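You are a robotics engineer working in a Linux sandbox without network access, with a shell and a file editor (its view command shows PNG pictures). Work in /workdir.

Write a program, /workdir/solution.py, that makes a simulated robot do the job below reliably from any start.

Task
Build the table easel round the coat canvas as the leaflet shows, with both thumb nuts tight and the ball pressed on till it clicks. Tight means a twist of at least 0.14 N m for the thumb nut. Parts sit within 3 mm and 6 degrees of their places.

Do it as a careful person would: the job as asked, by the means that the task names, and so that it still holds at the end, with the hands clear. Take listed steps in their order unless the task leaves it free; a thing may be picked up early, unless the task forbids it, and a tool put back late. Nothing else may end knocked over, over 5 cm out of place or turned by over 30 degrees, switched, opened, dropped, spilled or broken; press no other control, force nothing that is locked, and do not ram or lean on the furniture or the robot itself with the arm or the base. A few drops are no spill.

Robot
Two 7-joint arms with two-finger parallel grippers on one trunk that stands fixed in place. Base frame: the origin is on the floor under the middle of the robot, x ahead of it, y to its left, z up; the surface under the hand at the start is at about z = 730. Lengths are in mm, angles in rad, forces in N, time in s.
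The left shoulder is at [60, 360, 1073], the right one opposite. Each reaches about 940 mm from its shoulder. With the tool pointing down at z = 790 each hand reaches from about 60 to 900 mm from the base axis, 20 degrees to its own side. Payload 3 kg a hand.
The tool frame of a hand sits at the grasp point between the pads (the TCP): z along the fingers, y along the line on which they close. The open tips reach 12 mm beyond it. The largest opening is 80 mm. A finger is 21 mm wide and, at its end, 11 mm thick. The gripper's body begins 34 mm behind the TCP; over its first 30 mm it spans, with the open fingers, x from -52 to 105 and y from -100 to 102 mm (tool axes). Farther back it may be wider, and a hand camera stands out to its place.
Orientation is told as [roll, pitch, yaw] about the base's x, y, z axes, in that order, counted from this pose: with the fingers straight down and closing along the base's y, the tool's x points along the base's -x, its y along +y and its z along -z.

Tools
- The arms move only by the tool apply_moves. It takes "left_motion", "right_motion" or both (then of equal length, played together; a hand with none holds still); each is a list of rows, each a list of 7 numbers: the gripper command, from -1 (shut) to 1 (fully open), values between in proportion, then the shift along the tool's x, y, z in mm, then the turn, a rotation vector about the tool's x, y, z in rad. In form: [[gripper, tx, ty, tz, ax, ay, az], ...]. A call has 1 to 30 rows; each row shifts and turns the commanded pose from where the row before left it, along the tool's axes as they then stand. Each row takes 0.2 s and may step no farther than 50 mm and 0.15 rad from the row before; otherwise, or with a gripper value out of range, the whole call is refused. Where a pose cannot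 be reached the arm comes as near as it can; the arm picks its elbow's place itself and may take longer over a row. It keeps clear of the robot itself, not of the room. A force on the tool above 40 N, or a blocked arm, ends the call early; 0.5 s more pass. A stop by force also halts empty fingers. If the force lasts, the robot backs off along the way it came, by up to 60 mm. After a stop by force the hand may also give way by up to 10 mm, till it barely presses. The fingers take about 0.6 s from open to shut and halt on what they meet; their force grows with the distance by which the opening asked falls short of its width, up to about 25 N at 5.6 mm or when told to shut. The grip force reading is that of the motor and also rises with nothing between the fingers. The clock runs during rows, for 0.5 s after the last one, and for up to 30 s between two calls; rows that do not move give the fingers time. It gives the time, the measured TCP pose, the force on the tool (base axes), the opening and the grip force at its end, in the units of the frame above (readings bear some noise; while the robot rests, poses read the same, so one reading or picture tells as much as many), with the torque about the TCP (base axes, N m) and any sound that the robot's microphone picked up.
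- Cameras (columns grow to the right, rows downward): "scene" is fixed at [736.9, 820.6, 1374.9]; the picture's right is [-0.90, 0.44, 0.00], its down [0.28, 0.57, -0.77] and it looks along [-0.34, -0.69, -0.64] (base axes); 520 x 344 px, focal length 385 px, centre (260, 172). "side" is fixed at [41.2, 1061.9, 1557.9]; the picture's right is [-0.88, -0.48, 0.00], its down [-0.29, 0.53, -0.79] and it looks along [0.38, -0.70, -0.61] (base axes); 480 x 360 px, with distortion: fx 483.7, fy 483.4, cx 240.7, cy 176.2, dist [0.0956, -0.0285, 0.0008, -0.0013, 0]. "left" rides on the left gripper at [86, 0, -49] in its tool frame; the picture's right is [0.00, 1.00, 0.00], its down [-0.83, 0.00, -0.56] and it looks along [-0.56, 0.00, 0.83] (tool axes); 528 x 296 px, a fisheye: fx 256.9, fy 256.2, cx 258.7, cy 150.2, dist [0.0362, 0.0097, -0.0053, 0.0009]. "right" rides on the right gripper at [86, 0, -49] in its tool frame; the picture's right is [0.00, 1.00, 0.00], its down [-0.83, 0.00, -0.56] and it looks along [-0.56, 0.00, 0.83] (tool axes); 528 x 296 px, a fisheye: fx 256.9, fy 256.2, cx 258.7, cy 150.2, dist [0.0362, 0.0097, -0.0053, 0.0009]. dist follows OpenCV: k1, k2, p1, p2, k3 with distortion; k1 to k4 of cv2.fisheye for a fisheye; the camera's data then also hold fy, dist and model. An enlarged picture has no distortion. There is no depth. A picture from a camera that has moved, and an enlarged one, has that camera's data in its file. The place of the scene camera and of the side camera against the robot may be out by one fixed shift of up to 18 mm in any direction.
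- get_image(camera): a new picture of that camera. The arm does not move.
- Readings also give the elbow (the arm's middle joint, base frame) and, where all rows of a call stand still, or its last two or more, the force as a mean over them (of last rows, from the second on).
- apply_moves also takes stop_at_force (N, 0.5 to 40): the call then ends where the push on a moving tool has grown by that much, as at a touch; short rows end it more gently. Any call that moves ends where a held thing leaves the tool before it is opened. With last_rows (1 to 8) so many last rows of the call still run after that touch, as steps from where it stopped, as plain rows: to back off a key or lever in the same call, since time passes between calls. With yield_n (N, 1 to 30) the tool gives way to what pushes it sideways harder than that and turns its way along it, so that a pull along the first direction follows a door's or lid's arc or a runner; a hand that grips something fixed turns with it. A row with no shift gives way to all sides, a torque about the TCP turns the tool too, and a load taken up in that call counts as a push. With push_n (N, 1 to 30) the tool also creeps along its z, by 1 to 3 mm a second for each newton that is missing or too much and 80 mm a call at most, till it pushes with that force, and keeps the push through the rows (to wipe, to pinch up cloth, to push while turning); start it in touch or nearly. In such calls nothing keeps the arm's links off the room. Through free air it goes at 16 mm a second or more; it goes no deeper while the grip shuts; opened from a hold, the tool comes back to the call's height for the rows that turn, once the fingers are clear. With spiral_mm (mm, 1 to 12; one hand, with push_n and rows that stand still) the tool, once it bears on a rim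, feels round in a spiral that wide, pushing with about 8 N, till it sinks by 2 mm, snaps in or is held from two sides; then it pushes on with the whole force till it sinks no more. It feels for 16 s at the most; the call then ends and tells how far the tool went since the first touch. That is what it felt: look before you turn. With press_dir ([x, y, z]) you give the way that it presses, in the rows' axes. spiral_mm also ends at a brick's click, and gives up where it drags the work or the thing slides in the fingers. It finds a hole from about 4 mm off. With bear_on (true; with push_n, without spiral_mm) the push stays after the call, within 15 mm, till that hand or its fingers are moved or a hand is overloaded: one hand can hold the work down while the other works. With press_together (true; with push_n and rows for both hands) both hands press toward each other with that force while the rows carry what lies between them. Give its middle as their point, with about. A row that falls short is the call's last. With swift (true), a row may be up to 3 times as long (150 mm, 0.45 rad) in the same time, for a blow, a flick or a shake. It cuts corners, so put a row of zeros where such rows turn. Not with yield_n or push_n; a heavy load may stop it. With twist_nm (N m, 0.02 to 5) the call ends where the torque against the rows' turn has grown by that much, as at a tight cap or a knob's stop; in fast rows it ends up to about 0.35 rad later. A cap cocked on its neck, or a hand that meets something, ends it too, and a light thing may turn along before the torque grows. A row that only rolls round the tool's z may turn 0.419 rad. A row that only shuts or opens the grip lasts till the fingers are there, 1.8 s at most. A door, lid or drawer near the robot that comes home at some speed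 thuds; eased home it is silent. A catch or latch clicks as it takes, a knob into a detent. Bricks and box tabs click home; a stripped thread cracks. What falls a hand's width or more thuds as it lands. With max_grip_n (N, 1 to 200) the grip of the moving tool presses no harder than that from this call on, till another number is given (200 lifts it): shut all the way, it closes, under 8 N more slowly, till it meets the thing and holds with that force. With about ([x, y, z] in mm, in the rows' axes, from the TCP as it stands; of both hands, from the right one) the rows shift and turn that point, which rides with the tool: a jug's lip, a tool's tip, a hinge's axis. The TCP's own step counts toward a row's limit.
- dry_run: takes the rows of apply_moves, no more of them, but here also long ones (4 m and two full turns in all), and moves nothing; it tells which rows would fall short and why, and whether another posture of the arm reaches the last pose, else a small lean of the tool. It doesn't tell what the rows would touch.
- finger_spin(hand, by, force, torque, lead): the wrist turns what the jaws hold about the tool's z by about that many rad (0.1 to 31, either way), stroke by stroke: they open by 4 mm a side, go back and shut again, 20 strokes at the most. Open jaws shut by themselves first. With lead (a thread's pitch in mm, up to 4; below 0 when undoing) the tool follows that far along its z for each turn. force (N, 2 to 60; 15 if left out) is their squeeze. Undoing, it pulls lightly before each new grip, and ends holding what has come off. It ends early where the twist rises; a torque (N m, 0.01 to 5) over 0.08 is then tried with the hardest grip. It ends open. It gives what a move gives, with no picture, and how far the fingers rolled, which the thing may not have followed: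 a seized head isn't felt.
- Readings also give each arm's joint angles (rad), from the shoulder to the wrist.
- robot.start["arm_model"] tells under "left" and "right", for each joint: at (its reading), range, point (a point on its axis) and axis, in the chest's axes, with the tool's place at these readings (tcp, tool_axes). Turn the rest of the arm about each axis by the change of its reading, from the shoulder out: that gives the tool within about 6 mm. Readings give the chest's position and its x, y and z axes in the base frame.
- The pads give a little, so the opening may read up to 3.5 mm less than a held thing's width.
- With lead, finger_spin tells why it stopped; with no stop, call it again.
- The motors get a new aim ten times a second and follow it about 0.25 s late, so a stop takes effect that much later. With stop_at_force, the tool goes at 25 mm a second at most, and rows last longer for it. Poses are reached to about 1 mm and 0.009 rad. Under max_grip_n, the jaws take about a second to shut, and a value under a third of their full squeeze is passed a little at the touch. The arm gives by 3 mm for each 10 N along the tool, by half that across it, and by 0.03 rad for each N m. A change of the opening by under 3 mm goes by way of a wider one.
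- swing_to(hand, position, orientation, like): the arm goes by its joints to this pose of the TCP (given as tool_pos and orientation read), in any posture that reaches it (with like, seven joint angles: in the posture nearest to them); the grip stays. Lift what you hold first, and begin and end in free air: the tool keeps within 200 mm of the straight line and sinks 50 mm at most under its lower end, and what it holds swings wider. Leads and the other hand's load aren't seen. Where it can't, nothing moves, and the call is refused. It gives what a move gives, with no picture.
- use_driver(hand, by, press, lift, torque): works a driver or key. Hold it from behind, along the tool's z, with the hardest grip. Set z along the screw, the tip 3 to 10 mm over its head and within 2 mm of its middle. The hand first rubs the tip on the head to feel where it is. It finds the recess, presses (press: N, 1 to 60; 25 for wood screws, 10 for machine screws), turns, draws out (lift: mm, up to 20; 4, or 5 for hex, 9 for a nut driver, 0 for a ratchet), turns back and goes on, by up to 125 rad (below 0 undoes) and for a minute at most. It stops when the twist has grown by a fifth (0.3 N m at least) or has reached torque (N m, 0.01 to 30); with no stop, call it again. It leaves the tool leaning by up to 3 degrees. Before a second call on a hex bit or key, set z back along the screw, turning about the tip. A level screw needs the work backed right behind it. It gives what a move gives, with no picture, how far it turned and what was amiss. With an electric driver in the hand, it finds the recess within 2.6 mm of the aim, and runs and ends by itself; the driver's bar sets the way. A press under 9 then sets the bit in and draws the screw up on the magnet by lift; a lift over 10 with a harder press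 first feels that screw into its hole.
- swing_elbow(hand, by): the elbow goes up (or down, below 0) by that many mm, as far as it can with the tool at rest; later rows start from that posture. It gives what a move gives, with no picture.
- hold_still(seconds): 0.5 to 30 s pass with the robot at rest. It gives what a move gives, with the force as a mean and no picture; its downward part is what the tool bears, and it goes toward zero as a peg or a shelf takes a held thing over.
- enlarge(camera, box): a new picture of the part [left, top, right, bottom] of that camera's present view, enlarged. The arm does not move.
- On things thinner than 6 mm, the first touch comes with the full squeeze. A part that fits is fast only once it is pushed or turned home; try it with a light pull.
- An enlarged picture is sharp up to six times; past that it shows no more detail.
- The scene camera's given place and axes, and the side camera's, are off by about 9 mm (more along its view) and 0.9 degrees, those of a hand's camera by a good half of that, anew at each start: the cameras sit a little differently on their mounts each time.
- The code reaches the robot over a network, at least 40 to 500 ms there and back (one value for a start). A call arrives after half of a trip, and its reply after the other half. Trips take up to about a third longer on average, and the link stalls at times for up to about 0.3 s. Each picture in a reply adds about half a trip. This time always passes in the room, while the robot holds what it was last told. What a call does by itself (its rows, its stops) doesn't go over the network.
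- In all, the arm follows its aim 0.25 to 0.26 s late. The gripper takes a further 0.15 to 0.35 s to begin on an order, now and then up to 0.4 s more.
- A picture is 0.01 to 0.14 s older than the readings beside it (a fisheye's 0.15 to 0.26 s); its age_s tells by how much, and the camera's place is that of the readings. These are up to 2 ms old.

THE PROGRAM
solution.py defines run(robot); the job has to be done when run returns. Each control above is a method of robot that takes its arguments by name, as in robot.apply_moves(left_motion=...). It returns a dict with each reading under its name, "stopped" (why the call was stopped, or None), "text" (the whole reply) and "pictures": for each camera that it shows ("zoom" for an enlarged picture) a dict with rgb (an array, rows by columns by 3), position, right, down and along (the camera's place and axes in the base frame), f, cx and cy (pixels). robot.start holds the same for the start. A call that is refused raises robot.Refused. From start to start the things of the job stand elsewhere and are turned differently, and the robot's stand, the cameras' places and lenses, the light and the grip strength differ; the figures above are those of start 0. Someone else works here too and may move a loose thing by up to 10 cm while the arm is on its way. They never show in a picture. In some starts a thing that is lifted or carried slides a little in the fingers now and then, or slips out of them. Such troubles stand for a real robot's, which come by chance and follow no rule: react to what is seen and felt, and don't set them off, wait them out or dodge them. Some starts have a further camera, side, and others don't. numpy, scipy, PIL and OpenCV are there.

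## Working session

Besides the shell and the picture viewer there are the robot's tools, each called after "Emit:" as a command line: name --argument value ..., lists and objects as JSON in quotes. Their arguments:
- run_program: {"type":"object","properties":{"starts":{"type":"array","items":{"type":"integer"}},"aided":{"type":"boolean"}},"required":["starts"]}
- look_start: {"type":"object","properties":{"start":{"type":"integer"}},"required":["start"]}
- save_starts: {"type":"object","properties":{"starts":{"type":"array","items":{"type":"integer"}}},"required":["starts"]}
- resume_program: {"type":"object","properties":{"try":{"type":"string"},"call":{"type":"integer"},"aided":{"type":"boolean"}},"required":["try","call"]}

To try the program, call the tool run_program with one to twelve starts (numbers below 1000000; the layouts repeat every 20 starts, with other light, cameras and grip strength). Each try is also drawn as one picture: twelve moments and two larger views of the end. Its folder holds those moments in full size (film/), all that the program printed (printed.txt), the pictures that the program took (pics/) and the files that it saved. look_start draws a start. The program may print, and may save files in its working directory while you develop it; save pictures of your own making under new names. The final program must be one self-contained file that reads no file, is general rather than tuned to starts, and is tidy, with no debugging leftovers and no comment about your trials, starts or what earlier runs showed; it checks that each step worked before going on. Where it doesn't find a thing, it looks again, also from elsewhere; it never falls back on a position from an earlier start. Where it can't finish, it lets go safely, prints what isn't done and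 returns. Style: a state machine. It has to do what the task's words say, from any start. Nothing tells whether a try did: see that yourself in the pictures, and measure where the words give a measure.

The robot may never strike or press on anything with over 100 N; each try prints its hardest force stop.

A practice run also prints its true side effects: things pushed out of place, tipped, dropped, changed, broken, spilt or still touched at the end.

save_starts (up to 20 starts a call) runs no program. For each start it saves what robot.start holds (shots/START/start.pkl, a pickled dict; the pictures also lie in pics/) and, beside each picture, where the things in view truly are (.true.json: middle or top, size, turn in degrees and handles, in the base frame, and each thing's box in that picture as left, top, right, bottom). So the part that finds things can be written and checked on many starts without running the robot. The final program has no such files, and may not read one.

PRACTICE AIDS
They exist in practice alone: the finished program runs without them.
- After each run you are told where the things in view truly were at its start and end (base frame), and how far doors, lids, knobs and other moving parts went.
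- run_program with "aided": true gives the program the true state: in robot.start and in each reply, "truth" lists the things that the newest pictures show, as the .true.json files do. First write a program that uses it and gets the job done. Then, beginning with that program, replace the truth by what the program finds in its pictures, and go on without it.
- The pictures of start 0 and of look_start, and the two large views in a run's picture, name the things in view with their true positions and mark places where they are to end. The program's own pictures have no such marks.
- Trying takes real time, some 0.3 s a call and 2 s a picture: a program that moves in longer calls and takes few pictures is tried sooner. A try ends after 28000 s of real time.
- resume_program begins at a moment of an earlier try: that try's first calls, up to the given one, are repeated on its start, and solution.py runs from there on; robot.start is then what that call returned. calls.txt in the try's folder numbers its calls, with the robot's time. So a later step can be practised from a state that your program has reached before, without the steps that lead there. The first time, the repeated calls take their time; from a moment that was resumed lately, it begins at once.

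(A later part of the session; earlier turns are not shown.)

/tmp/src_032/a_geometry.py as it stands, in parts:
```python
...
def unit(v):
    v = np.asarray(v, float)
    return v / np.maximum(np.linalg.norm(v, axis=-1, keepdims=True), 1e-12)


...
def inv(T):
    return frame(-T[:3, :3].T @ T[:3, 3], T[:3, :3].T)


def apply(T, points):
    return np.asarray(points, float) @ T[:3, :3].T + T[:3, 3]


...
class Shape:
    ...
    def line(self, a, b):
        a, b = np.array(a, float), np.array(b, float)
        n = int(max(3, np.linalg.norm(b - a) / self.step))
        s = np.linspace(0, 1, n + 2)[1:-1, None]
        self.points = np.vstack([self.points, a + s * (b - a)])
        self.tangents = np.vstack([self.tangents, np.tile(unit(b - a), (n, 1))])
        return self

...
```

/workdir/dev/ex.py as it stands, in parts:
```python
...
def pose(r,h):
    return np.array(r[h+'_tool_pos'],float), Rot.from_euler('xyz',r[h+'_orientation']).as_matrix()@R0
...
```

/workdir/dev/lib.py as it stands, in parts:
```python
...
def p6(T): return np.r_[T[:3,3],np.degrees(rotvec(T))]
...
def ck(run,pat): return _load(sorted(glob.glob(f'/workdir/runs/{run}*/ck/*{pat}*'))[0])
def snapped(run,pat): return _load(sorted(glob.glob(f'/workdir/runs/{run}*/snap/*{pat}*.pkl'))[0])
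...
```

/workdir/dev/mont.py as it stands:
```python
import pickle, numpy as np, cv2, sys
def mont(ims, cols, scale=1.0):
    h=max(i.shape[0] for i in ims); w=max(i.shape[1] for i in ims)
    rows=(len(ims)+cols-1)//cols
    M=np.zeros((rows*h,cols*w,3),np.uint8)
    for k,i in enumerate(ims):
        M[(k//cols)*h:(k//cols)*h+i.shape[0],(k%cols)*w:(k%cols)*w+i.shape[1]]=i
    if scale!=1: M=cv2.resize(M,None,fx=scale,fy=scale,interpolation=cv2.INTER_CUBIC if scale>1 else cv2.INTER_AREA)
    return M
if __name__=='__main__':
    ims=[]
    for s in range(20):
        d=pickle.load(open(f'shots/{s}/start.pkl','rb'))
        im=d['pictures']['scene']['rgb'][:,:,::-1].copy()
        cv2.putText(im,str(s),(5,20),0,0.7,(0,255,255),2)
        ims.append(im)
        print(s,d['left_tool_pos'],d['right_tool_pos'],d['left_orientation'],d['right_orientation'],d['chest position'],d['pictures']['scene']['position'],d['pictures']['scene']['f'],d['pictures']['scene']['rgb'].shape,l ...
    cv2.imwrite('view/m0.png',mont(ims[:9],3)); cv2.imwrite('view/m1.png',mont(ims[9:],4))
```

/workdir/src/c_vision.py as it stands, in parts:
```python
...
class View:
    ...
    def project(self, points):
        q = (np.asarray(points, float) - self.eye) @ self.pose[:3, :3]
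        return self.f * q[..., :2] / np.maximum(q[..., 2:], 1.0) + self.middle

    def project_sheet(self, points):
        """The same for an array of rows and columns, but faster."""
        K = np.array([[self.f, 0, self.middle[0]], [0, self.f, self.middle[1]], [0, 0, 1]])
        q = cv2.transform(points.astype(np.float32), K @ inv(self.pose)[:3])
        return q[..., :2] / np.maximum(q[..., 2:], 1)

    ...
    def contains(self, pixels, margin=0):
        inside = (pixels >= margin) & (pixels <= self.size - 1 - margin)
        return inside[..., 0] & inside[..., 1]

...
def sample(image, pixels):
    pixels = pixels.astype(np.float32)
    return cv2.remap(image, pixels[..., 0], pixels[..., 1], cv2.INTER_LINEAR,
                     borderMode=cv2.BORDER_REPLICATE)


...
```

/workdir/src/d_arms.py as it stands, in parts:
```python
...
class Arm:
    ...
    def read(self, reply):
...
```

```bash
cd /workdir; cat src/h_grips.py
```

```text
# ---------------------------------------------------------------------------
# Choosing how to hold a part
# ---------------------------------------------------------------------------

# pose: the tool's, in the part's axes; slack: by how much the width may shrink as the part turns between the pads;
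# margin: the least room that the hand is to have, which may be less once the grip has been taken.
Grip = namedtuple('Grip', 'pose width cost slack margin', defaults=[0, 1.2])

# The line on which the fingers may close, the part's width there, and points between the pads.
GRIP_SITES = {
    'upright': [(axis, 14, [(0, 0, z) for z in (85, 110, 50)]) for axis in (X, Y)],
    'mast': [(axis, width, [(0, 0, z) for z in (52, 72, 25)]) for axis, width in ((X, 10), (Y, 18))],
    'ledge': [(X, 51, [(-12.5, y, 9) for y in (12.5, -12.5, 45, -45)]),
              (Z, 16.7, [(-22, y, 8.3) for y in (25, -25)]), (Z, 12, [(2, y, 6) for y in (25, -25)])],
    'rail': [(X, 26, [(0, y, 9) for y in (0, 35, -35)]), (Z, 18, [(0, y, 9) for y in (25, -25)])],
    'clamp': [(Y, 44, [(-13, 0, 8)]), (X, 48, [(-13, 0, 8)]), (Z, 16, [(-19, y, 8) for y in (10, -10)])],
    'canvas': [(X, 16, [(0, y, 138) for y in (25, -25, 34, -34)])],
    'drawer': [(Y, 56, [(x, 0, 12) for x in (40, 60, 95)]), (Z, 22, [(40, y, 11) for y in (26, -26)])],
    'peg': [(Y, 12.7, [(0, 0, z) for z in (31, 25, 39)]), (Y, 5.2, [(0, 0, 5)]), (Z, 39, [(0, 0, 19.5)])],
    'nut': [(Y, 23.4, [(0, 0, 9)]), (Z, 14, [(0, 0, 7)])],
    'ball': [(Y, 23.8, [(0, 0, BALL_MIDDLE)])],
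    'pot': [(Y, 34.4, [(0, 0, 20)])],
    'brush': [(X, 10, [(0, -7, 0)])]}
# How far askew (degrees) the fingers may close on a lying part, its width that way, and the middle along it.
PINCH_SITES = {'peg': [(25, 20.6, 28.3), (45, 26, 27), (68, 39, 19.5)]}
# Where the fingertips may push a part home.
PUSH_SITES = {'upright': [(0, 0, 166)], 'peg': [(0, 0, 39)], 'ledge': [(2, 0, 12)], 'mast': [(0, 0, 98)],
              'rail': [(0, y, 18) for y in (20, -20)], 'clamp': [(-8, y, 16) for y in (20, -20)],
              'ball': [(0, 0, 23.7)], 'drawer': [(-14, 0, 11)], 'pot': [(0, y, 30) for y in (16, -16)],
              'canvas': [(-8, y, 60) for y in (20, -20)]}
HOPELESS = 30.0            # the cost of what cannot be done
SHOVE_GAP = 6.0            # how far behind a thing the fingers come down to push it along
STROKE = 60.0              # how far the open hand comes straight up to a part


def symmetries(kind):
    """The turns that leave a part looking and fitting the same."""
    count = 36 if kind == 'brush' else 24 if kind in ROUND else 2 if kind in ('upright', 'mast', 'rail') else 1
    return np.array([turn(2 * np.pi * i / count * ROUND.get(kind, Z)) for i in range(count)])


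def stands_clear(kind, pose, opening, outs):
    """Whether the hand at a pose misses a part that is shifted by each of outs, in tool axes."""
    cloud = SHAPES[kind].cloud
    cloud = apply(inv(pose), cloud[::1 + len(cloud) // 1200])
    return all(box_distance(cloud + out, *hand_boxes(round(opening))).min() > 1.5 for out in outs)


@functools.lru_cache(maxsize=None)
def grips(kind):
    """All ways to hold a part in which the hand touches it with the pads alone."""
    found = []
    for closing, width, points in GRIP_SITES[kind]:
        straight = X if closing is Z else -Z
        flips = (1,) if len(symmetries(kind)) > 1 and closing is not Z else (1, -1)
        tilts = range(-30, 31, 10) if kind in ROUND and closing is Z else range(-180, 180, 10)
        for point, depth, tilt, flip in itertools.product(points, (11, 7.5, 4.7, 3), tilts, flips):
            approach = rot(tilt * DEG * closing) @ straight
            square = approach if kind == 'ball' else rot(round(tilt / 90) * np.pi / 2 * closing) @ straight
            slant = np.linalg.norm(np.cross(approach, square))
            corner = FINGER_TIP * (approach @ square) + FINGER_HALF * slant
            pose = tool_frame(point + (depth - corner) * square, approach, flip * closing)
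            if stands_clear(kind, pose, width + 6, (0 * Z, 20 * Z)):
                lever = np.linalg.norm(point - SHAPES[kind].centre) * (3 if kind == 'ledge' else 1)
                found.append(Grip(pose, width, 0.012 * lever + 0.003 * (11 - depth) ** 3 + 0.3 * slant))
    return found


@functools.lru_cache(maxsize=None)
def pinches(kind):
    """Rough grips, good enough to take a part out of a tight corner and set it aside."""
    found = []
    for (skew, width, middle), side, tilt, depth, flip in itertools.product(
            PINCH_SITES.get(kind, ()), (1, -1), np.arange(-50, 51, 10) * DEG, (4.7, 3), (1, -1)):
        closing = rot(side * skew * DEG * X) @ Y
        corner = FINGER_TIP * np.cos(tilt) + FINGER_HALF * abs(np.sin(tilt))
        pose = tool_frame((depth - corner, 0, middle), rot(tilt * closing) @ X, flip * closing)
        if stands_clear(kind, pose, width + 6, (0 * Z, 20 * Z)):
            found.append(Grip(pose, width, 3 + skew / 40 + 0.003 * (11 - depth) ** 3, width - GRIP_SITES[kind][0][1]))
    return found


def push_direction(kind):
    return X if kind in ('drawer', 'canvas') else -Z


@functools.lru_cache(maxsize=None)
def pokes(kind):
    """Poses in which the shut fingers' tips, or an edge of them, bear on a part to push it home."""
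    found, inward = [], push_direction(kind)
    spins = (0,) if kind in ROUND else range(0, 360, 30)
    for point, spin, tilt in itertools.product(PUSH_SITES.get(kind, ()), spins, range(-70, 71, 10)):
        closing = rot(spin * DEG * inward) @ Y
        pose = tool_frame(point, rot(tilt * DEG * closing) @ inward, closing)
        local = inward @ pose[:3, :3]
        pose = pose @ frame((-FINGER_HALF * np.sign(local[0].round(3)), 0, -FINGER_TIP))
        if stands_clear(kind, pose, 0, (2.5 * local, 12 * local)):
            found.append(Grip(pose, 0.0, 0.5 * abs(local[0])))
    return found


# One arm's use of a grip at a place: the cost so far, the tool's pose there, how wide the fingers
# open, at which pose of the way they let go, the use that this one follows, and the arm's posture.
Option = namedtuple('Option', 'cost arm grip tool opening stop before posture', defaults=[None] * 5)


def fresh_options(arms, choices):
    return [Option(grip.cost, arm, grip) for arm in arms for grip in choices]


def cheapest_first(options):
    return sorted(options, key=lambda option: option.cost)


class Berth:
    """A place where a part is taken or left.

    way lists the part's poses from that place outward, and it may be let go at any of the first
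    `stops` of them. spares are the gaps that the open fingers may leave round it, the widest first.
    Where the other hand is to watch, a hand had better come from its own side.
    """

    def __init__(self, world, rig, part, way, spares, stops=1, watched=False, turning=True):
        self.space = Space(world, rig.arms[0], but=[part], alone=True, around=(way[0][:3, 3], 330 + part.shape.radius))
        self.way, self.spares, self.stops, self.watched = np.array(way), spares, stops, watched
        self.turns = symmetries(part.kind)[:None if turning else 1]
        self.rated = {}

    def room(self, poses, opening):
        """The least clearance of the hand along some poses, told up to 8 mm."""
        free = min(8, self.space.height(poses[0], opening) + 3)
        for pose in poses:
            if free > 0:
                free = min(free, self.space.hand(pose, opening, 8))
        return free

    def rate(self, hold, width, margin=1.2):
        """The cost of cramped room for a hold, how wide to open the fingers, and where."""
        key = hold.tobytes(), width, margin
        if key not in self.rated:
            best, carried, closed = (np.inf, None, None), self.way @ hold, 8
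            for stop in reversed(range(self.stops)):
                closed = min(closed, self.room(carried[stop:None if stop == self.stops - 1 else stop + 1], width))
                stroke = [carried[stop] @ frame(-out * Z) for out in (0, 14, 34, STROKE)]
                for spare in self.spares if closed > margin else ():
                    free = min(closed, self.room(stroke, width + spare))
                    cost = ((8 - free) / 5) ** 2 + 0.05 * (self.spares[0] - spare) + 0.3 * stop
                    if free > margin and cost < best[0]:
                        best = cost, min(width + spare, 80), stop
                    if free == closed:
                        break
            self.rated[key] = best
        return self.rated[key]

    def usable(self, grip):
        """The grip under those turns of the part that keep the hand above the table."""
        holds = self.turns @ grip.pose
        tools = self.way[self.stops - 1] @ holds
        return holds[(tools[:, 2, 2] < 0.3) & (self.space.height(tools, grip.width + self.spares[-1]) > grip.margin)]

    def strains(self, arm, holds):
        """How hard each of some holds is on an arm, and its postures at both ends of the way."""
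        tools = self.way[0] @ holds
        near, strains = arm.chain.solve(tools)
        far, able = near.copy(), np.isfinite(strains)
        if able.any():
            far[able], more = arm.chain.solve(self.way[-1] @ holds[able], near[able])
            back = arm.chain.solve(tools[able] @ frame(-STROKE * Z), near[able])[1]
            strains[able] = np.max([strains[able], more, back], 0)
        strains += 2.5 * self.watched * np.maximum(tools[:, :3, 2] @ arm.outward, 0) ** 2
        strains += 0.004 * np.maximum(-tools[:, :3, 3] @ arm.outward - 80, 0)
        for snag in arm.snags:
            strains += 1.2 * (np.linalg.norm((tools - snag)[:, :3] * (1, 1, 1, 0.01), axis=(1, 2)) < 0.5)
        return strains, near, far

    def extend(self, options, most=None):
        """The options, or the cheapest of them, carried on to this place as far as they can be."""
        usable = ((option, self.usable(option.grip)) for option in cheapest_first(options))
        usable = list(itertools.islice(((option, holds) for option, holds in usable if len(holds)), most))
        found = []
        for arm in dict.fromkeys(option.arm for option, _ in usable):
            own = [(option, holds) for option, holds in usable if option.arm is arm]
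            stack, end = np.concatenate([holds for _, holds in own]), 0
            strains, near, far = self.strains(arm, stack)
            for option, holds in own:
                best, limit, end = None, option.cost + 7, end + len(holds)
                for i in end - len(holds) + np.argsort(strains[end - len(holds):end]):
                    if option.cost + strains[i] > limit - 0.1:
                        break
                    cost, opening, stop = self.rate(stack[i], option.grip.width, option.grip.margin)
                    cost += option.cost + strains[i]
                    if cost < limit:
                        free = min(30, *(self.space.links(q, arm) for q in (near[i], far[i])))
                        cost += ((30 - free) / 13) ** 2 if free > 6 else np.inf
                    if cost < limit:
                        limit = cost
                        best = Option(cost, arm, option.grip, self.way[0] @ stack[i], opening, stop, option, near[i])
                found += [best] if best else []
        return cheapest_first(found)


def table_berth(world, rig, part, pose):
    """The berth of a part that lies about. A round one is turned till the fingers can close on it level."""
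    if part.kind in ROUND:
        axis, closing, up = ROUND[part.kind], GRIP_SITES[part.kind][0][0], pose[2, :3]
        pose = pose @ turn(np.arctan2(-up @ closing, up @ np.cross(axis, closing)) * axis)
    return Berth(world, rig, part, [shifted(pose, lift * Z) for lift in (0, 15, 35, 60)], (16, 11, 7))


def plan_takes(world, rig, part, rough=False):
    """The ways to pick a part up, the cheapest first. A thin bar may be taken askew: it rolls as the fingers shut."""
    options, found = fresh_options(rig.arms, grips(part.kind) + rough * pinches(part.kind)), []
    for skew in (0, 11, 22) if part.kind in ('mast', 'upright') else (0,):
        for sign in {np.sign(skew), -np.sign(skew)} if not found or found[0].cost > 2 else ():
            berth = table_berth(world, rig, part, part.pose @ turn(sign * skew * DEG * Z))
            found = cheapest_first(found + [take._replace(cost=take.cost + 0.1 * skew) for take in berth.extend(options)])
    return found


def awkwardness(world, rig, part, rough=False):
    return min([take.cost for take in plan_takes(world, rig, part, rough)] + [HOPELESS])


def shoves(points):
    """Poses of the shut fingers just behind some points, to push them along x over a table at z = 0."""
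    found, fingers = [], box_corners(*hand_boxes(0))[:8].reshape(-1, 3)
    rear = points[points[:, 0] < points[:, 0].min() + 10]
    top = rear[:, 2].max()
    for yaw, tilt in itertools.product(np.arange(12) * np.pi / 6, np.arange(-36, 37, 6) * DEG):
        pose = frame(R=rot(yaw * Z) @ rot(tilt * Y) @ TOOL_DOWN)
        x, y, z = apply(pose, fingers).T
        front, lift = x[z < z.min() + top].max(), np.clip(top - 14, 5.5, 20)
        pose = shifted(pose, (rear[:, 0].min() - SHOVE_GAP - front, -y[z < z.min() + 1].mean(), lift - z.min()))
        if box_distance(apply(inv(pose), points[::1 + len(points) // 2000]), *hand_boxes(0)).min() > 3:
            found.append(Grip(pose, 0.0, abs(np.sin(2 * yaw)) + abs(tilt)))
    return found


def plan_shoves(world, rig, part, movers):
    """Ways to push the part, or the box with all that is on it, till the part can be gripped; the cheapest first.

    Each option is the end of a push, and follows its start.
    """
    thing, space, found = movers[0], Space(world, rig.arms[0], but=movers, alone=True), []
    foot = np.r_[thing.centre[:2], world.floor(thing.centre)]
    least = min(space.load(thing.shape, thing.pose)[0] - 1.2, 3)
    facing, count, lengths = (np.eye(3), 12, (35, 65)) if thing is part else (thing.pose[:3, :3], 4, (32, 46))
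    for heading, length in itertools.product(np.arange(count) * 2 * np.pi / count, lengths):
        start = frame(foot, facing @ rot(heading * Z))
        shifts = np.linspace(0, length, 6)[:, None] * start[:3, 0]
        gone = shifts * (1 - SHOVE_GAP / length)
        if world.on_table(foot + 2 * shifts[-1]) and all(
                space.load(thing.shape, shifted(thing.pose, shift))[0] > least for shift in gone):
            berth = Berth(world, rig, thing, [shifted(start, shift) for shift in shifts], (0,), turning=False)
            options = fresh_options(rig.arms, shoves(apply(inv(start) @ thing.pose, thing.shape.cloud)))
            for first in berth.extend(options)[:1]:
                moved = {each: Thing(each.kind, shifted(each.pose, gone[-1])) for each in movers}
                then = World([moved.get(each, each) for each in world.things if each.built_in], world.mat)
                cost = first.cost + awkwardness(then, rig, moved.get(part, part), rough=True)
                found.append(first._replace(cost=cost, tool=shifted(first.tool, shifts[-1]), before=first))
    return cheapest_first(found)


# ---------------------------------------------------------------------------
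# Changing the grip: from hand to hand, or by way of the table
# ---------------------------------------------------------------------------

PASSING_SPARE = 12.0
# The directions that may point up when a part is put down, each with a cost.
STEADY_RESTS = {**{kind: [(ups[0], 0)] for kind, ups in RESTS.items()}, 'canvas': [(Z, 0)],
                'upright': [(Y, 0), (X, 0)], 'mast': [(X, 0), (Y, 0.2)], 'rail': [(Z, 0), (X, 0.5)],
                'peg': [(X, 0), (Z, 5)], 'nut': [(Z, 0), (-Z, 0.5)]}
SETTLING = ('nut', 'rail', 'peg')                      # these settle if they are let go at a slant


def hands_apart(poses, opening, other_opening):
    """The gap between a hand and another at each of some poses in its axes."""
    (middles, halves), (others, other_halves) = hand_boxes(round(opening)), hand_boxes(round(other_opening))
    theirs = poses[:, :3, :3].transpose(0, 2, 1)
    crossed = unit(np.cross(np.eye(3)[:, None], theirs[:, None]).reshape(-1, 9, 3))
    axes = np.concatenate([np.broadcast_to(np.eye(3), theirs.shape), theirs, crossed], 1).transpose(0, 2, 1)
    centres = (others @ theirs + poses[:, None, :3, 3]) @ axes
    extents = (halves @ np.abs(axes))[:, :, None] + (other_halves @ np.abs(theirs @ axes))[:, None]
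    return (np.abs((middles @ axes)[:, :, None] - centres[:, None]) - extents).max(3).min((1, 2))


def plan_hand_over(kind, holds, leaves):
    """Ways for the other hand to take over a held part, the cheapest first; tool is its pose in the giver's axes."""
    pairs = [(hold, leave) for hold in holds[:60] for leave in [x for x in leaves if x.arm is not hold.arm][:80]]
    if not pairs:
        return []
    turns = symmetries(kind)
    poses = np.concatenate([inv(hold.grip.pose) @ turns @ leave.grip.pose for hold, leave in pairs])
    costs = np.repeat([hold.cost + leave.cost for hold, leave in pairs], len(turns)) + 0.6 * (1 + poses[:, 2, 2])
    widths = np.repeat([(hold.grip.width, leave.grip.width) for hold, leave in pairs], len(turns), 0)
    order, found = np.array([i for i in np.argsort(costs) if poses[i, 2, 2] < 0.2][:20000]), []
    for chunk in np.split(order, range(400, len(order), 400)):
        if not len(chunk) or (len(found) > 8 and costs[chunk[0]] > cheapest_first(found)[0].cost):
            break
        for giving, taking in np.unique(widths[chunk], axis=0):
            these = chunk[(widths[chunk] == (giving, taking)).all(1)]
            free = np.minimum(hands_apart(poses[these], giving, taking) + 1.5, 8)
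            these, free = these[free > 2.7], free[free > 2.7]
            for back in (frame(-out * Z) for out in (0, 15, 40) if len(these)):
                free = np.minimum(free, hands_apart(poses[these] @ back, giving, taking + PASSING_SPARE))
                free = np.minimum(free, hands_apart(inv(back) @ poses[these], giving + PASSING_SPARE, taking))
            for i, room in zip(these[free > 2.5], free[free > 2.5]):
                hold, leave = pairs[i // len(turns)]
                found.append(Option(costs[i] + ((8 - room) / 5) ** 2, leave.arm, leave.grip, poses[i],
                                    leave.grip.width + PASSING_SPARE, 0, hold))
    return cheapest_first(found)


def meetings(world, giver, passing):
    """Poses for the giving hand, low over the table, that leave both arms at ease; the best first."""
    taker, wrists = giver.rig.other(giver), unit(Z - passing.tool[:3, 2])
    spots = np.array(list(itertools.product((400, 470, 540, 610), range(-240, 241, 120), (930, 1020, 1130))), float)
    spots = spots[world.on_table(spots - 30 * X)]
    space = Space(world, giver, alone=True)
    room = space.tree.query(spots, distance_upper_bound=170)[0]
    spots = spots[np.argsort(np.abs(spots - (470, 0, 930)) @ (1, 0.6, 1) + 8 * (170 - np.minimum(room, 170)))[:8]]
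    turns = [rot(yaw * Z) @ rot(roll * DEG * Y) @ swing(wrists, -giver.outward)
             for yaw in (0, -0.5, 0.5) for roll in range(0, 360, 15)]
    poses = np.array([frame(spot, R) for spot in spots for R in turns])
    (mine, strains), (theirs, more) = giver.chain.solve(poses), taker.chain.solve(poses @ passing.tool)
    costs = strains + more + 0.003 * (poses[:, 2, 3] - 930)
    for i in np.argsort(costs)[:60]:
        hands = [(poses[i], giver, mine[i]), (poses[i] @ passing.tool, taker, theirs[i])]
        if costs[i] < 6 and all(min(space.links(q, arm), space.height(pose, 80), space.hand(pose, 80),
                                    space.hand(pose @ frame(-STROKE * Z), 80)) > 25 for pose, arm, q in hands):
            yield poses[i]


def free_spots(world, arms, part):
    """Up to three places on the table with room round them, well within some arms' reach and not before the box."""
    radius, box = part.shape.radius, next(thing for thing in world.things if thing.kind == 'box')
    xs, ys = (np.arange(low + 70 + radius, high - 70 - radius, 20) for low, high in TABLE.T)
    spots = apply(world.mat.pose, list(itertools.product(xs, ys, [0])))
    spots[:, 2] = world.floor(spots)
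    cloud = Space(world, arms[0], but=[part], alone=True).cloud
    low, tall = (cKDTree(points[:, :2]).query(spots[:, :2])[0]
                 for points in (cloud, cloud[cloud[:, 2] > world.mat.pose[2, 3] + 30]))
    reach = np.max([np.linalg.norm((spots - arm.chain.points[1])[:, :2], axis=1) for arm in arms], 0)
    merit = (np.minimum(low - radius, 120 if part.kind == 'canvas' else 45) + 0.35 * np.minimum(tall, 190)
             + (spots[:, 2] - TABLE_HEIGHT) - 0.25 * np.maximum(np.abs(reach - 520) - 70, 0)
             - 0.04 * np.abs(spots[:, 1]) - 30 * (np.abs(spots[:, 1] - box.centre[1]) < 100 + radius))
    merit[low < radius + 4] = -np.inf
    for _ in range(3):
        if np.isfinite(merit.max()):
            yield spots[merit.argmax()]
            merit[np.linalg.norm(spots - spots[merit.argmax()], axis=1) < 130] = -np.inf


def resting(kind, up, yaw, spot, slant=0.0):
    """The pose of a part that lies on a spot with one of its directions up, or is held just over it at a slant."""
    shape = SHAPES[kind]
    pose = frame(R=rot(yaw * Z) @ swing(up, Z) @ rot(slant * Y)) @ frame(-shape.centre)
    return shifted(pose, spot + (3 * bool(slant) - apply(pose, shape.vertices)[:, 2].min()) * Z)


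def plan_stopover(world, rig, part, holds, leaves):
    """Ways to put a held part down where it can be taken anew, the cheapest first."""
    found, kind = [], part.kind
    spots = list(free_spots(world, [holds[0].arm, (leaves[0] if leaves[0].tool is not None else holds[0]).arm], part))

    @functools.lru_cache(maxsize=None)
    def onward(spot, up, yaw):
        berth = table_berth(world, rig, part, resting(kind, up, yaw, spot))
        return min([option.cost for option in berth.extend(leaves, 10)], default=7)

    for slant in (0, 0.42, -0.42) if kind in SETTLING else (0,):
        for spot, (up, cost) in itertools.product(spots, STEADY_RESTS[kind]):
            alike = kind in ROUND and abs(up @ ROUND[kind]) > 0.99
            yaws = (0, -0.5, 0.5) if kind == 'canvas' else (0,) if alike and not slant else np.arange(8) * np.pi / 4
            cost += 1.5 * bool(slant)
            for yaw in yaws if not found or holds[0].cost + cost + leaves[0].cost < found[0].cost - 0.3 else ():
                for put in table_berth(world, rig, part, resting(kind, up, yaw, spot, slant)).extend(holds, 8)[:1]:
                    if not found or put.cost + cost + leaves[0].cost < found[0].cost:
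                        total = put.cost + cost + onward(tuple(spot), tuple(up), yaw * (not alike))
                        found = cheapest_first([*found, put._replace(cost=total)])
    return found


def plan_drop(world, rig, part, hold):
    """A way to lay a held part down however it then comes to lie, for want of a better one."""
    spots = list(free_spots(world, [hold.arm], part))
    for lift in (0, 5, 10, 15):
        found = []
        for spot, lean, yaw in itertools.product(spots, (0, 0.6, -0.6), np.arange(6) * np.pi / 3):
            pose = resting(part.kind, hold.grip.pose[:3, :3] @ rot(lean * Y) @ -Z, yaw, spot + lift * Z)
            found += [put._replace(cost=put.cost + 0.1 * apply(pose, part.shape.centre)[2])
                      for put in table_berth(world, rig, part, pose).extend([hold])]
        if found:
            return cheapest_first(found)[0]
    raise Trouble(f'there is nowhere to put the {part.kind} down')


Route = namedtuple('Route', 'cost by option')          # by: the means, or None if there is no way


def plan_route(world, rig, part, holds, berth):
    """The best way to go on toward a berth from any of some holds on a part; with no berth, to set it aside."""
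    direct = berth.extend(holds) if berth else []
    routes = [Route(HOPELESS, None, None), *[Route(option.cost, 'direct', option) for option in direct[:1]]]
    if holds and (not direct or direct[0].cost > holds[0].cost + 4.5):
        leaves = fresh_options(rig.arms, grips(part.kind))
        leaves = berth.extend(leaves) if berth else cheapest_first(leaves)
        if leaves:
            routes += [Route(option.cost + 2.5, 'stopover', option)
                       for option in plan_stopover(world, rig, part, holds, leaves)[:1]]
        if leaves and berth:
            routes += [Route(option.cost + 3.5, 'hand_over', option)
                       for option in plan_hand_over(part.kind, holds, leaves)[:8]
                       if next(meetings(world, option.before.arm, option), None) is not None][:1]
    return min(routes, key=lambda route: route.cost)


def hindrance(world, points, movable, cost, plan):
    """The thing near some points whose removal lets plan find a clearly cheaper route, or None."""
    tree = cKDTree(points)
    distances = {thing: tree.query(apply(thing.pose, thing.shape.cloud))[0].min() - thing.centre[2] + points[:, 2].min()
                 for thing in movable}
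    near = sorted((thing for thing in movable if distances[thing] < 130), key=distances.get)[:3]
    for gone in [[thing] for thing in near] + [near] * (len(near) > 1):
        if plan(world.without(*gone)).cost < cost - 3.5:
            return gone[0]
    return None
```

```bash
cd /workdir; cat > /tmp/t3.py <<'E'
exec(open('/workdir/dev/lib.py').read())
def wire(v,sh,T,im,k,col=(0,0,255)):
    for vs in sh.solids:
        if len(vs)!=8: continue
        W=apply(T,vs); px=((v.project(W)+.5)*k-.5)
        if ((W-v.eye)@v.pose[:3,2]<20).any(): continue
        for i in range(8):
            for j in range(i):
                if (np.abs(vs[i]-vs[j])>1e-6).sum()==1: cv2.line(im,tuple(np.round(px[i]).astype(int)),tuple(np.round(px[j]).astype(int)),col,1,cv2.LINE_AA)
b=ck('040_start105','0297_right_peg_PICK'); mat=b.world.mat
ims=[]
for n in ('0303','0283'):
    views,th=snapped('040_start105',n)
    for v in views:
        im=v.rgb[:,:,::-1].copy(); wire(v,mat.shape,mat.pose,im,1); ims.append(cv2.resize(im[::-1,::-1],(528,528)))
cv2.imwrite('/workdir/view/a.png',np.vstack([np.hstack(ims[:3]),np.hstack(ims[3:6])]))
print(p6(mat.pose))
E
OPENBLAS_NUM_THREADS=1 python3 /tmp/t3.py; grep -E "^(284|285|303|304) " runs/040_start105/replies.txt | cut -c1-700; cat src/j_handling.py | sed -n 1,90p
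```

```text
[539.25 179.88 738.08  -0.     0.     0.08]
284 apply_moves {'left_motion': '10 rows', 'stop_at_force': 5} clock: 522.8 | left_tool_pos: [618.7, -71.8, 769.0] | left_orientation: [0.0, 0.349, 2.332] | left_ft_force: [-1.3, 2.0, 3.2] | left_moment: [-0.02, 0.07, -0.04] | left_opening: 29.1 | left_grip_force: 0.1 | left_joint angles: [0.464, 0.848, 0.178, 1.775, -0.257, 0.192, -3.147] | right_tool_pos: [339.4, -450.1, 1149.9] | right_orientation: [0.0, 0.0, 0.0] | right_ft_force: [-0.4, 0.1, -0.5] | right_moment: [0.02, -0.01, -0.01] | right_opening: 25.5 | right_grip_force: 0.1 | right_joint angles: [-0.293, -0.864, -0.014, 2.606, -0.012, 1.4, -0.3] | left joints allow a turn about the tool's z of: [1.047, -6.109]
285 apply_moves {'left_motion': '5 rows', 'stop_at_force': 5} clock: 523.9 | left_tool_pos: [618.8, -72.0, 769.0] | left_orientation: [0.0, 0.349, 2.333] | left_ft_force: [0.0, 0.4, 0.7] | left_moment: [0.0, -0.03, 0.03] | left_opening: 29.1 | left_grip_force: 0.0 | left_joint angles: [0.466, 0.848, 0.178, 1.775, -0.26, 0.192, -3.143] | right_tool_pos: [339.5, -450.1, 1149.9] | right_orientation: [0.0, 0.0, 0.0] | right_ft_force: [-0.4, 0.1, -0.2] | right_moment: [-0.01, 0.0, 0.02] | right_opening: 25.5 | right_grip_force: 0.1 | right_joint angles: [-0.293, -0.864, -0.014, 2.606, -0.01, 1.4, -0.3] | left joints allow a turn about the tool's z of: [1.047, -6.109] | stopped in row 2 (left hand
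303 enlarge {'camera': 'right', 'box': [210, 90, 319, 199]} 4.68 times; it has an f, cx and cy of its own
304 apply_moves {'right_motion': '10 rows', 'stop_at_force': 5} clock: 556.7 | left_tool_pos: [340.1, 450.1, 1150.2] | left_orientation: [-0.002, 0.001, -0.001] | left_ft_force: [0.0, 0.0, -0.6] | left_moment: [-0.02, 0.03, -0.02] | left_opening: 29.1 | left_grip_force: 0.0 | left_joint angles: [-0.3, -0.86, -0.009, 2.604, -0.007, 1.4, -0.307] | right_tool_pos: [615.8, -69.1, 769.6] | right_orientation: [0.0, -0.522, -0.817] | right_ft_force: [0.7, -0.7, 0.3] | right_moment: [-0.03, -0.03, 0.0] | right_opening: 28.6 | right_grip_force: 0.0 | right_joint angles: [1.082, 0.812, -0.545, 1.93, -0.309, 0.463, 1.785] | right joints allow a turn about the tool's z of: [1.047, -5.934] | stopped in r
# ---------------------------------------------------------------------------
# Taking hold, fitting in and letting go
# ---------------------------------------------------------------------------

HOPS = 16                  # how often a part is tried at a hole before it is looked at again
DIP = 3.5                  # a part has found its hole once it is this far in
CANT = 7.0                 # how much higher the second hole of the ledge or the rail is held than the first
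GIVE = 0.15                # of the arm, mm for each N across the tool
NOISE = np.repeat([0.85, 0.035], 3)                    # of a change in the force and the torque
FULL_GRIP = 200.0
TIPS = {'drawer': 118.5 * X}                           # the end that goes in first, if not the origin
SHARP = ('ledge', 'clamp')                             # no chamfer leads these onto their posts


def come_up(arm, tool):
    """Bring the open fingers straight up to a pose round a part."""
    if (arm.feel(tool @ frame(-12 * Z), 5) or arm.feel(tool, 5, pace=2.5)) and gap(arm.pose, tool)[0] > 3.5:
        raise Trouble('the fingers met something on their way')


def shut_on(arm, width, force=FULL_GRIP, slack=0.0):
    arm.set_opening(0, max_grip_n=force)
    if abs(arm.opening + 1 - width + slack / 2) > (3.5 if width > 6 else 2.8) + slack / 2:
        raise Trouble(f'the fingers shut to {arm.opening:.0f} mm on a part that is {width:.0f} mm wide')


def grasp(arm, part, tool, grip):
    come_up(arm, tool)
    shut_on(arm, grip.width, slack=grip.slack)
    note('closed', arm.opening, grip.width, p6(inv(tool) @ arm.pose), arm.force)  # dev
    arm.held, arm.width = part, grip.width - grip.slack
    arm.grasp = grip.pose @ frame(apply(inv(tool), arm.pose[:3, 3]) * (1, 0, 1))


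def back_out(world, arm):
    """Draw the hand straight back till it is clear, or as far as the arm reaches."""
    space = Space(world, arm)
    poses = np.array([arm.aim @ frame(-distance * Z) for distance in (20, 40, STROKE, 80, 100, 120, 140)])
    poses = poses[:max(np.cumprod(arm.chain.solve(poses, arm.q)[1] < 5).sum(), 1)]
    arm.move(next((pose for pose in poses[2:] if space.hand(pose, arm.opening) > 15), poses[:3][-1]))


def release(world, arm, opening):
    arm.held = None
    arm.set_opening(opening)
    note('released', arm.force, arm.opening)  # dev
    back_out(world, arm)


def get_clear(world, arm):
    """Open an idle hand that has shut on something, and take it away from what it is close to."""
    if arm.grip == -1 and arm.opening > 2:
        arm.set_opening(arm.opening + 10)
    space = Space(world, arm)
    if min(space.hand(arm.pose, arm.opening), space.height(arm.pose, arm.opening) - 15) < 12:
        back_out(world, arm)


def push_along(world, option, force):
    """Push a thing over the table with the shut fingers, with that force at most; gives about how far it went."""
    arm, start = option.arm, option.before
    arm.set_opening(0)
    travel(world, arm, start.tool @ frame(-STROKE * Z), start.posture)
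    come_up(arm, start.tool)
    arm.feel(option.tool, force, pace=2.5)
    gone = (arm.pose - start.tool)[:3, 3] * (1, 1, 0)
    note('shoved', gone, arm.force)  # dev
    arm.move(start.tool, start.tool @ frame(-STROKE * Z))
    arm.set_opening(60)
    return unit(gone) * max(np.linalg.norm(gone) - SHOVE_GAP, 0)


class Insertion:
    """Feeds a held part into its place with a light touch. Each further attempt searches more widely."""

    def __init__(self, arm, easel, step, attempt):
        self.arm, self.easel, self.step, self.part = arm, easel, step, arm.held
        self.axis, self.entry = unit(step.way[0]), np.linalg.norm(step.way[0])
        self.across = swing(Z, self.axis)[:, :2]
        self.spread = 0.3 + 0.1 * min(attempt, 4)
        self.aside = np.zeros(3)                           # from where the pictures put the hole
        self.point = TIPS.get(step.kind, np.zeros(3))      # the point of the part that is being fed
        self.pivot = None                                  # the hole that is on its upright already
        self.sag = np.eye(4)                               # the steady miss of the arm's smallest moves
        self.unloaded = None                               # force and torque just before the hole

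    def straight(self, distance):
        return self.easel.place(self.step, distance * self.axis)

    def canted(self, name, distance, other):
```

View /workdir/view/a.png

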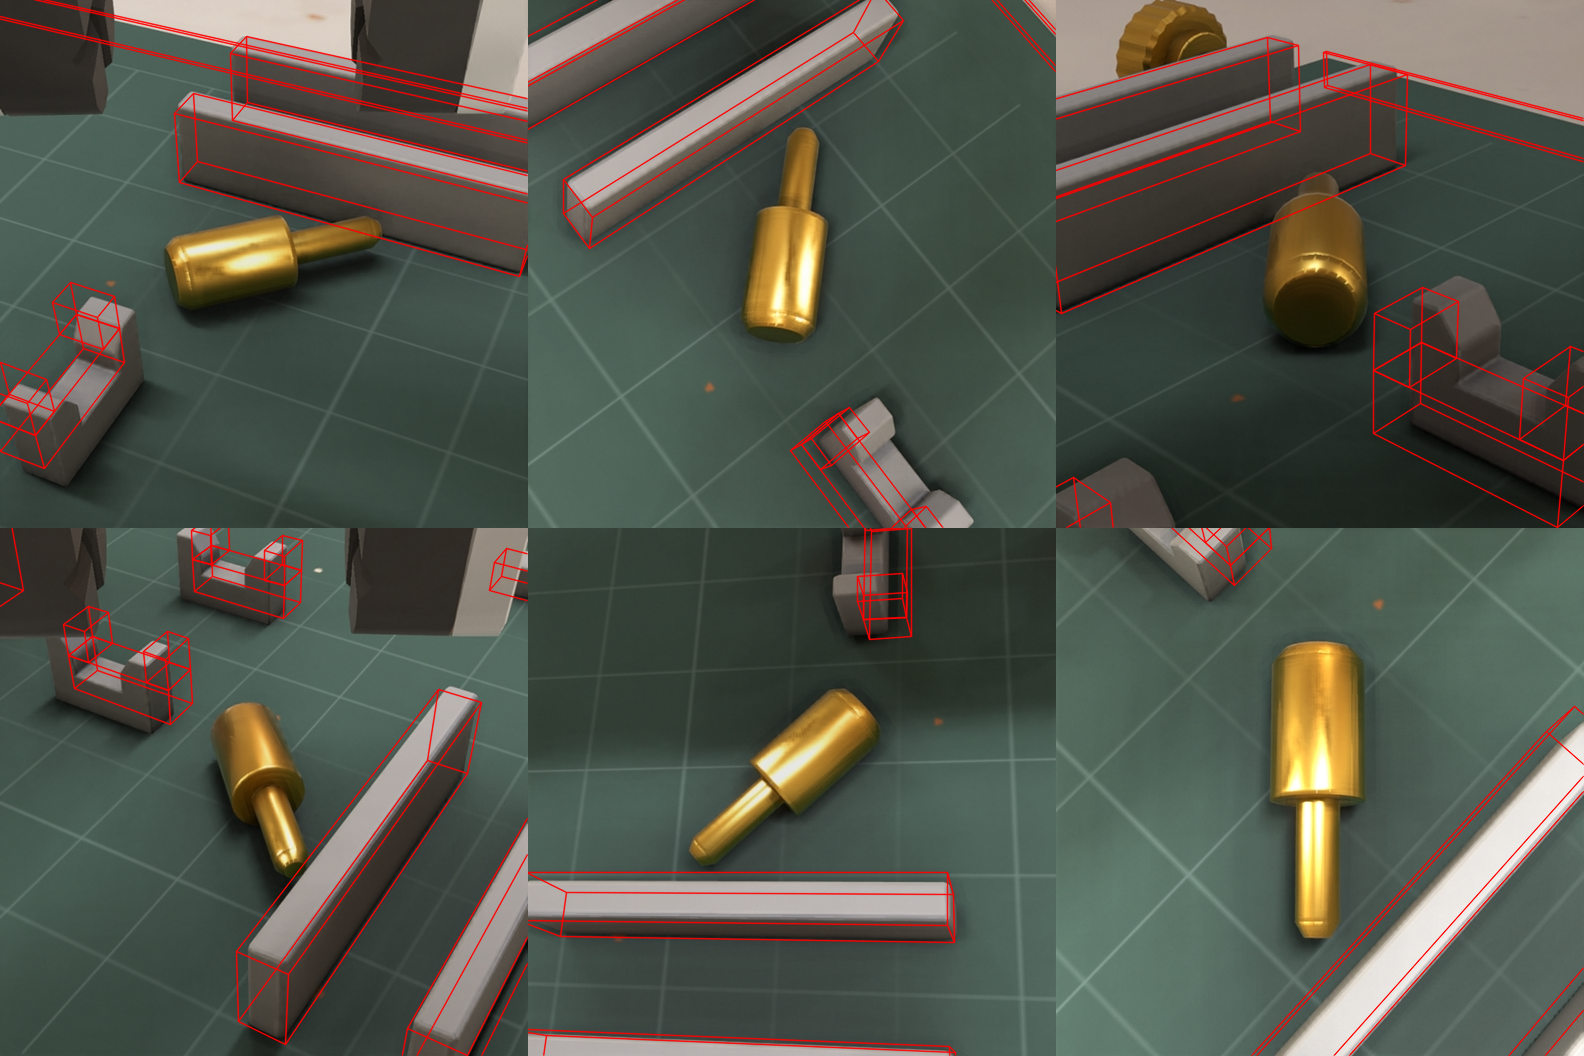

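```bash
cd /workdir; sed -n 82,233p src/a_geometry.py
```

```text
def tool_frame(p, approach, closing):
    z = unit(approach)
    y = unit(closing - z * (z @ closing))
    return frame(p, np.column_stack([np.cross(y, z), y, z]))


# ---------------------------------------------------------------------------
# Shapes: convex solids with the edges that show in a picture
# ---------------------------------------------------------------------------

class Shape:
    """A rigid thing, put together from blocks, turned pieces and hole rims."""

    def __init__(self, step=3.0):
        self.step = step
        self.solids = []
        self.planes = []
        self.lathes = []
        self.points = np.zeros((0, 3))
        self.tangents = np.zeros((0, 3))

    def solid(self, vertices):
        vertices = np.asarray(vertices, float)
        self.solids.append(vertices)
        self.planes.append(np.unique(ConvexHull(vertices).equations.round(5), axis=0))
        return self

    def line(self, a, b):
        a, b = np.array(a, float), np.array(b, float)
        n = int(max(3, np.linalg.norm(b - a) / self.step))
        s = np.linspace(0, 1, n + 2)[1:-1, None]
        self.points = np.vstack([self.points, a + s * (b - a)])
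        self.tangents = np.vstack([self.tangents, np.tile(unit(b - a), (n, 1))])
        return self

    def rectangle(self, x, y, z):
        """An axis-parallel rectangle: two of x, y and z are ranges."""
        c = list(itertools.product(*[np.atleast_1d(v) for v in (x, y, z)]))
        for i, j in ((0, 1), (1, 3), (3, 2), (2, 0)):
            self.line(c[i], c[j])
        return self

    def circle(self, centre, radius, axis=Z):
        a = np.linspace(0, 2 * np.pi, int(max(16, 7 * radius / self.step)), endpoint=False)
        ring = np.column_stack([np.cos(a), np.sin(a), 0 * a]) @ swing(Z, axis).T
        self.points = np.vstack([self.points, np.add(centre, radius * ring)])
        self.tangents = np.vstack([self.tangents, np.cross(axis, ring)])
        return self

    def block(self, x, y, z, edges='xyz', base=True):
        """A block with its edges along the named axes; base=False omits the lowest."""
        c = np.array(list(itertools.product(x, y, z)), float)
        for i, j in itertools.combinations(range(8), 2):
            along = np.flatnonzero(c[i] != c[j])
            if len(along) == 1 and 'xyz'[along[0]] in edges and (base or c[j, 2] != z[0]):
                self.line(c[i], c[j])
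        return self.solid(c)

    def lathe(self, profile, at=(0, 0, 0), axis=Z):
        """A convex turned piece; the profile lists (radius, height) from below."""
        profile = np.array(profile, float)
        T = frame(at, swing(Z, axis))
        self.lathes.append((profile, T))
        a = np.linspace(0, 2 * np.pi, 16, endpoint=False)
        rings = [np.column_stack([r * np.cos(a), r * np.sin(a), z + 0 * a]) for r, z in profile]
        return self.solid(apply(T, np.vstack(rings)))

    def add(self, other, T):
        """Take in another shape at a pose."""
        for vertices in other.solids:
            self.solid(apply(T, vertices))
        self.lathes += [(profile, T @ place) for profile, place in other.lathes]
        self.points = np.vstack([self.points, apply(T, other.points)])
        self.tangents = np.vstack([self.tangents, other.tangents @ T[:3, :3].T])
        return self

    def done(self, spacing=4.0):
        self.vertices = np.vstack(self.solids)
        low, high = self.vertices.min(0), self.vertices.max(0)
        self.centre = (low + high) / 2
        self.radius = np.linalg.norm(self.vertices - self.centre, axis=1).max()
        self.cloud = np.vstack([self._surface(v, spacing) for v in self.solids])
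        return self

    @staticmethod
    def _surface(vertices, spacing):
        """Points that cover a solid's surface."""
        found = []
        for a, b, c in vertices[ConvexHull(vertices).simplices]:
            n = int(np.ceil(max(np.linalg.norm(e) for e in (b - a, c - a, c - b)) / spacing * 1.5))
            u, v = np.triu_indices(n + 1)
            found.append(a + np.outer(u, b - a) / n + np.outer(n - v, c - a) / n)
        found = np.vstack(found)
        _, first = np.unique(np.round(found / spacing), axis=0, return_index=True)
        return np.vstack([vertices[::1 + len(vertices) // 40], found[first]])

    def blocks(self, eye, points, shrink=0.3):
        """Which sight lines from eye to the points pass through the shape."""
        hidden = np.zeros(len(points), bool)
        rays = points - eye
        for planes in self.planes:
            start = planes[:, :3] @ eye + planes[:, 3] + shrink
            rate = rays @ planes[:, :3].T
            rate[np.abs(rate) < 1e-9] = 1e-9
            t = -start / rate
            enter = np.where(rate < 0, t, 0).max(1)
            leave = np.where(rate > 0, t, 1).min(1)
            hidden |= enter < np.minimum(leave, 1)
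        return hidden

    def _contour(self, profile, eye):
        """Outline points and tangents of a turned piece, seen from eye."""
        r, z = profile.T
        bearing, reach = np.arctan2(eye[1], eye[0]), max(np.hypot(eye[0], eye[1]), 1e-6)
        normal = unit(np.column_stack([np.diff(z), -np.diff(r)]))
        limit = (r[:-1] - normal[:, 1] / normal[:, 0] * (eye[2] - z[:-1])) / reach
        half = np.arccos(np.clip(limit, -1, 1))
        points, tangents = [], []
        for i in np.flatnonzero(np.abs(limit) < 1):
            for a in (bearing - half[i], bearing + half[i]):
                ends = np.column_stack([r[i:i + 2] * np.cos(a), r[i:i + 2] * np.sin(a), z[i:i + 2]])
                n = int(max(1, np.linalg.norm(ends[1] - ends[0]) / self.step))
                points.append(ends[0] + np.outer((np.arange(n) + 0.5) / n, ends[1] - ends[0]))
                tangents.append(np.tile(unit(ends[1] - ends[0]), (n, 1)))
        half = np.r_[np.pi * (eye[2] < z[0]), half, np.pi * (eye[2] > z[-1])]
        for i in range(len(r)):
            n = int(abs(half[i + 1] - half[i]) * r[i] / self.step + 0.5)
            if n:
                a = half[i] + (half[i + 1] - half[i]) * (np.arange(n) + 0.5) / n
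                a = np.r_[bearing - a, bearing + a]
                points.append(np.column_stack([r[i] * np.cos(a), r[i] * np.sin(a), z[i] + 0 * a]))
                tangents.append(np.column_stack([-np.sin(a), np.cos(a), 0 * a]))
        if not points:
            return np.zeros((0, 3)), np.zeros((0, 3))
        return np.vstack(points), np.vstack(tangents)

    def edges(self, eye):
        """Points and tangents of all edges that are in sight from eye."""
        return self._edges(tuple(6 * np.round(eye / 6)))

    @functools.lru_cache(maxsize=256)
    def _edges(self, eye):
        eye = np.array(eye)
        points, tangents = [self.points], [self.tangents]
        for profile, T in self.lathes:
            p, t = self._contour(profile, apply(inv(T), eye))
            points.append(apply(T, p))
            tangents.append(t @ T[:3, :3].T)
        points, tangents = np.vstack(points), np.vstack(tangents)
        seen = ~self.blocks(eye, points)
        return points[seen], tangents[seen]
```

```bash
cd /workdir; cat dev/surv.py; cat > /tmp/t4.py <<'E'
exec(open('/workdir/dev/lib.py').read())
# top-down rectified pictures of the mat at height h from pick snaps
import sys
def plan(views,mat,x0,x1,y0,y1,h,k=5):
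    xs=np.arange(x1,x0,-1/k); ys=np.arange(y1,y0,-1/k)
    G=np.dstack([*np.meshgrid(xs,ys,indexing='ij'),np.full((len(xs),len(ys)),h)])
    W=apply(mat,G.reshape(-1,3)).reshape(G.shape)
    return [ (sample(v.rgb,v.project_sheet(W))*v.contains(v.project_sheet(W))[...,None])[:,:,::-1].astype(np.uint8) for v in views]
rows=[]
for run in ('040_start100','040_start101','040_start102','040_start103','040_start106','040_start107','040_start108','040_start109','040_start110'):
    b=ck(run,'brush_PICK'); mat=b.world.mat.pose
    v=max(b.views,key=lambda v:unit(v.eye-b.part.centre)[2])
    im=plan([v],mat,25,85,-275,-180,8)[0].copy()
    for x in (41,65): cv2.line(im,(0,int((85-x)*5)),(999,int((85-x)*5)),(0,0,255),1)
    for y in (-201,-209,-247,-255): cv2.line(im,(int((-180-y)*5),0),(int((-180-y)*5),999),(0,0,255),1)
    cv2.putText(im,run[9:]+str(apply(inv(mat),b.part.pose[:3,3]).round(1)),(3,18),0,.6,(0,255,255),2); rows.append(im)
cv2.imwrite('/workdir/view/a.png',np.vstack([np.hstack(rows[i:i+3]) for i in (0,3,6)]))
E
OPENBLAS_NUM_THREADS=1 python3 /tmp/t4.py
```

```text
exec(open('/workdir/dev/lib.py').read())
from PIL import Image
def survey_views(run):
    d=glob.glob(f'/workdir/runs/{run}')[0]
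    calls=[(int(l.split()[0]),l.split("'camera': '")[1].split("'")[0]) for l in open(d+'/replies.txt') if l.split()[1]=='enlarge']
    pics=sorted(glob.glob(d+'/pics/*_zoom.png'),key=lambda f:int(os.path.basename(f).split('_')[0]))
    log=open(d+'/log.txt').read()
    nfixed=int(re.findall(r'\[(\d+) \d+s\] fixed',log)[-1])
    cams={s:Camera() for s in SIDES}; out=[]
    for (n,side),f in list(zip(calls,pics))[:60]:
        p=json.load(open(f[:-3]+'json')); p['rgb']=np.array(Image.open(f).convert('RGB'))
        v=View(p,cams[side]); v.side=side; v.n=n; v.screens=[(finger_shape(80),v.given@inv(MOUNT))]
        out.append(v)
    first=out[:4]; sweep=[v for v in out[4:] if v.n<=nfixed]; rest=[v for v in out if v.n>nfixed][:14]
    return cams,first,sweep,rest
```

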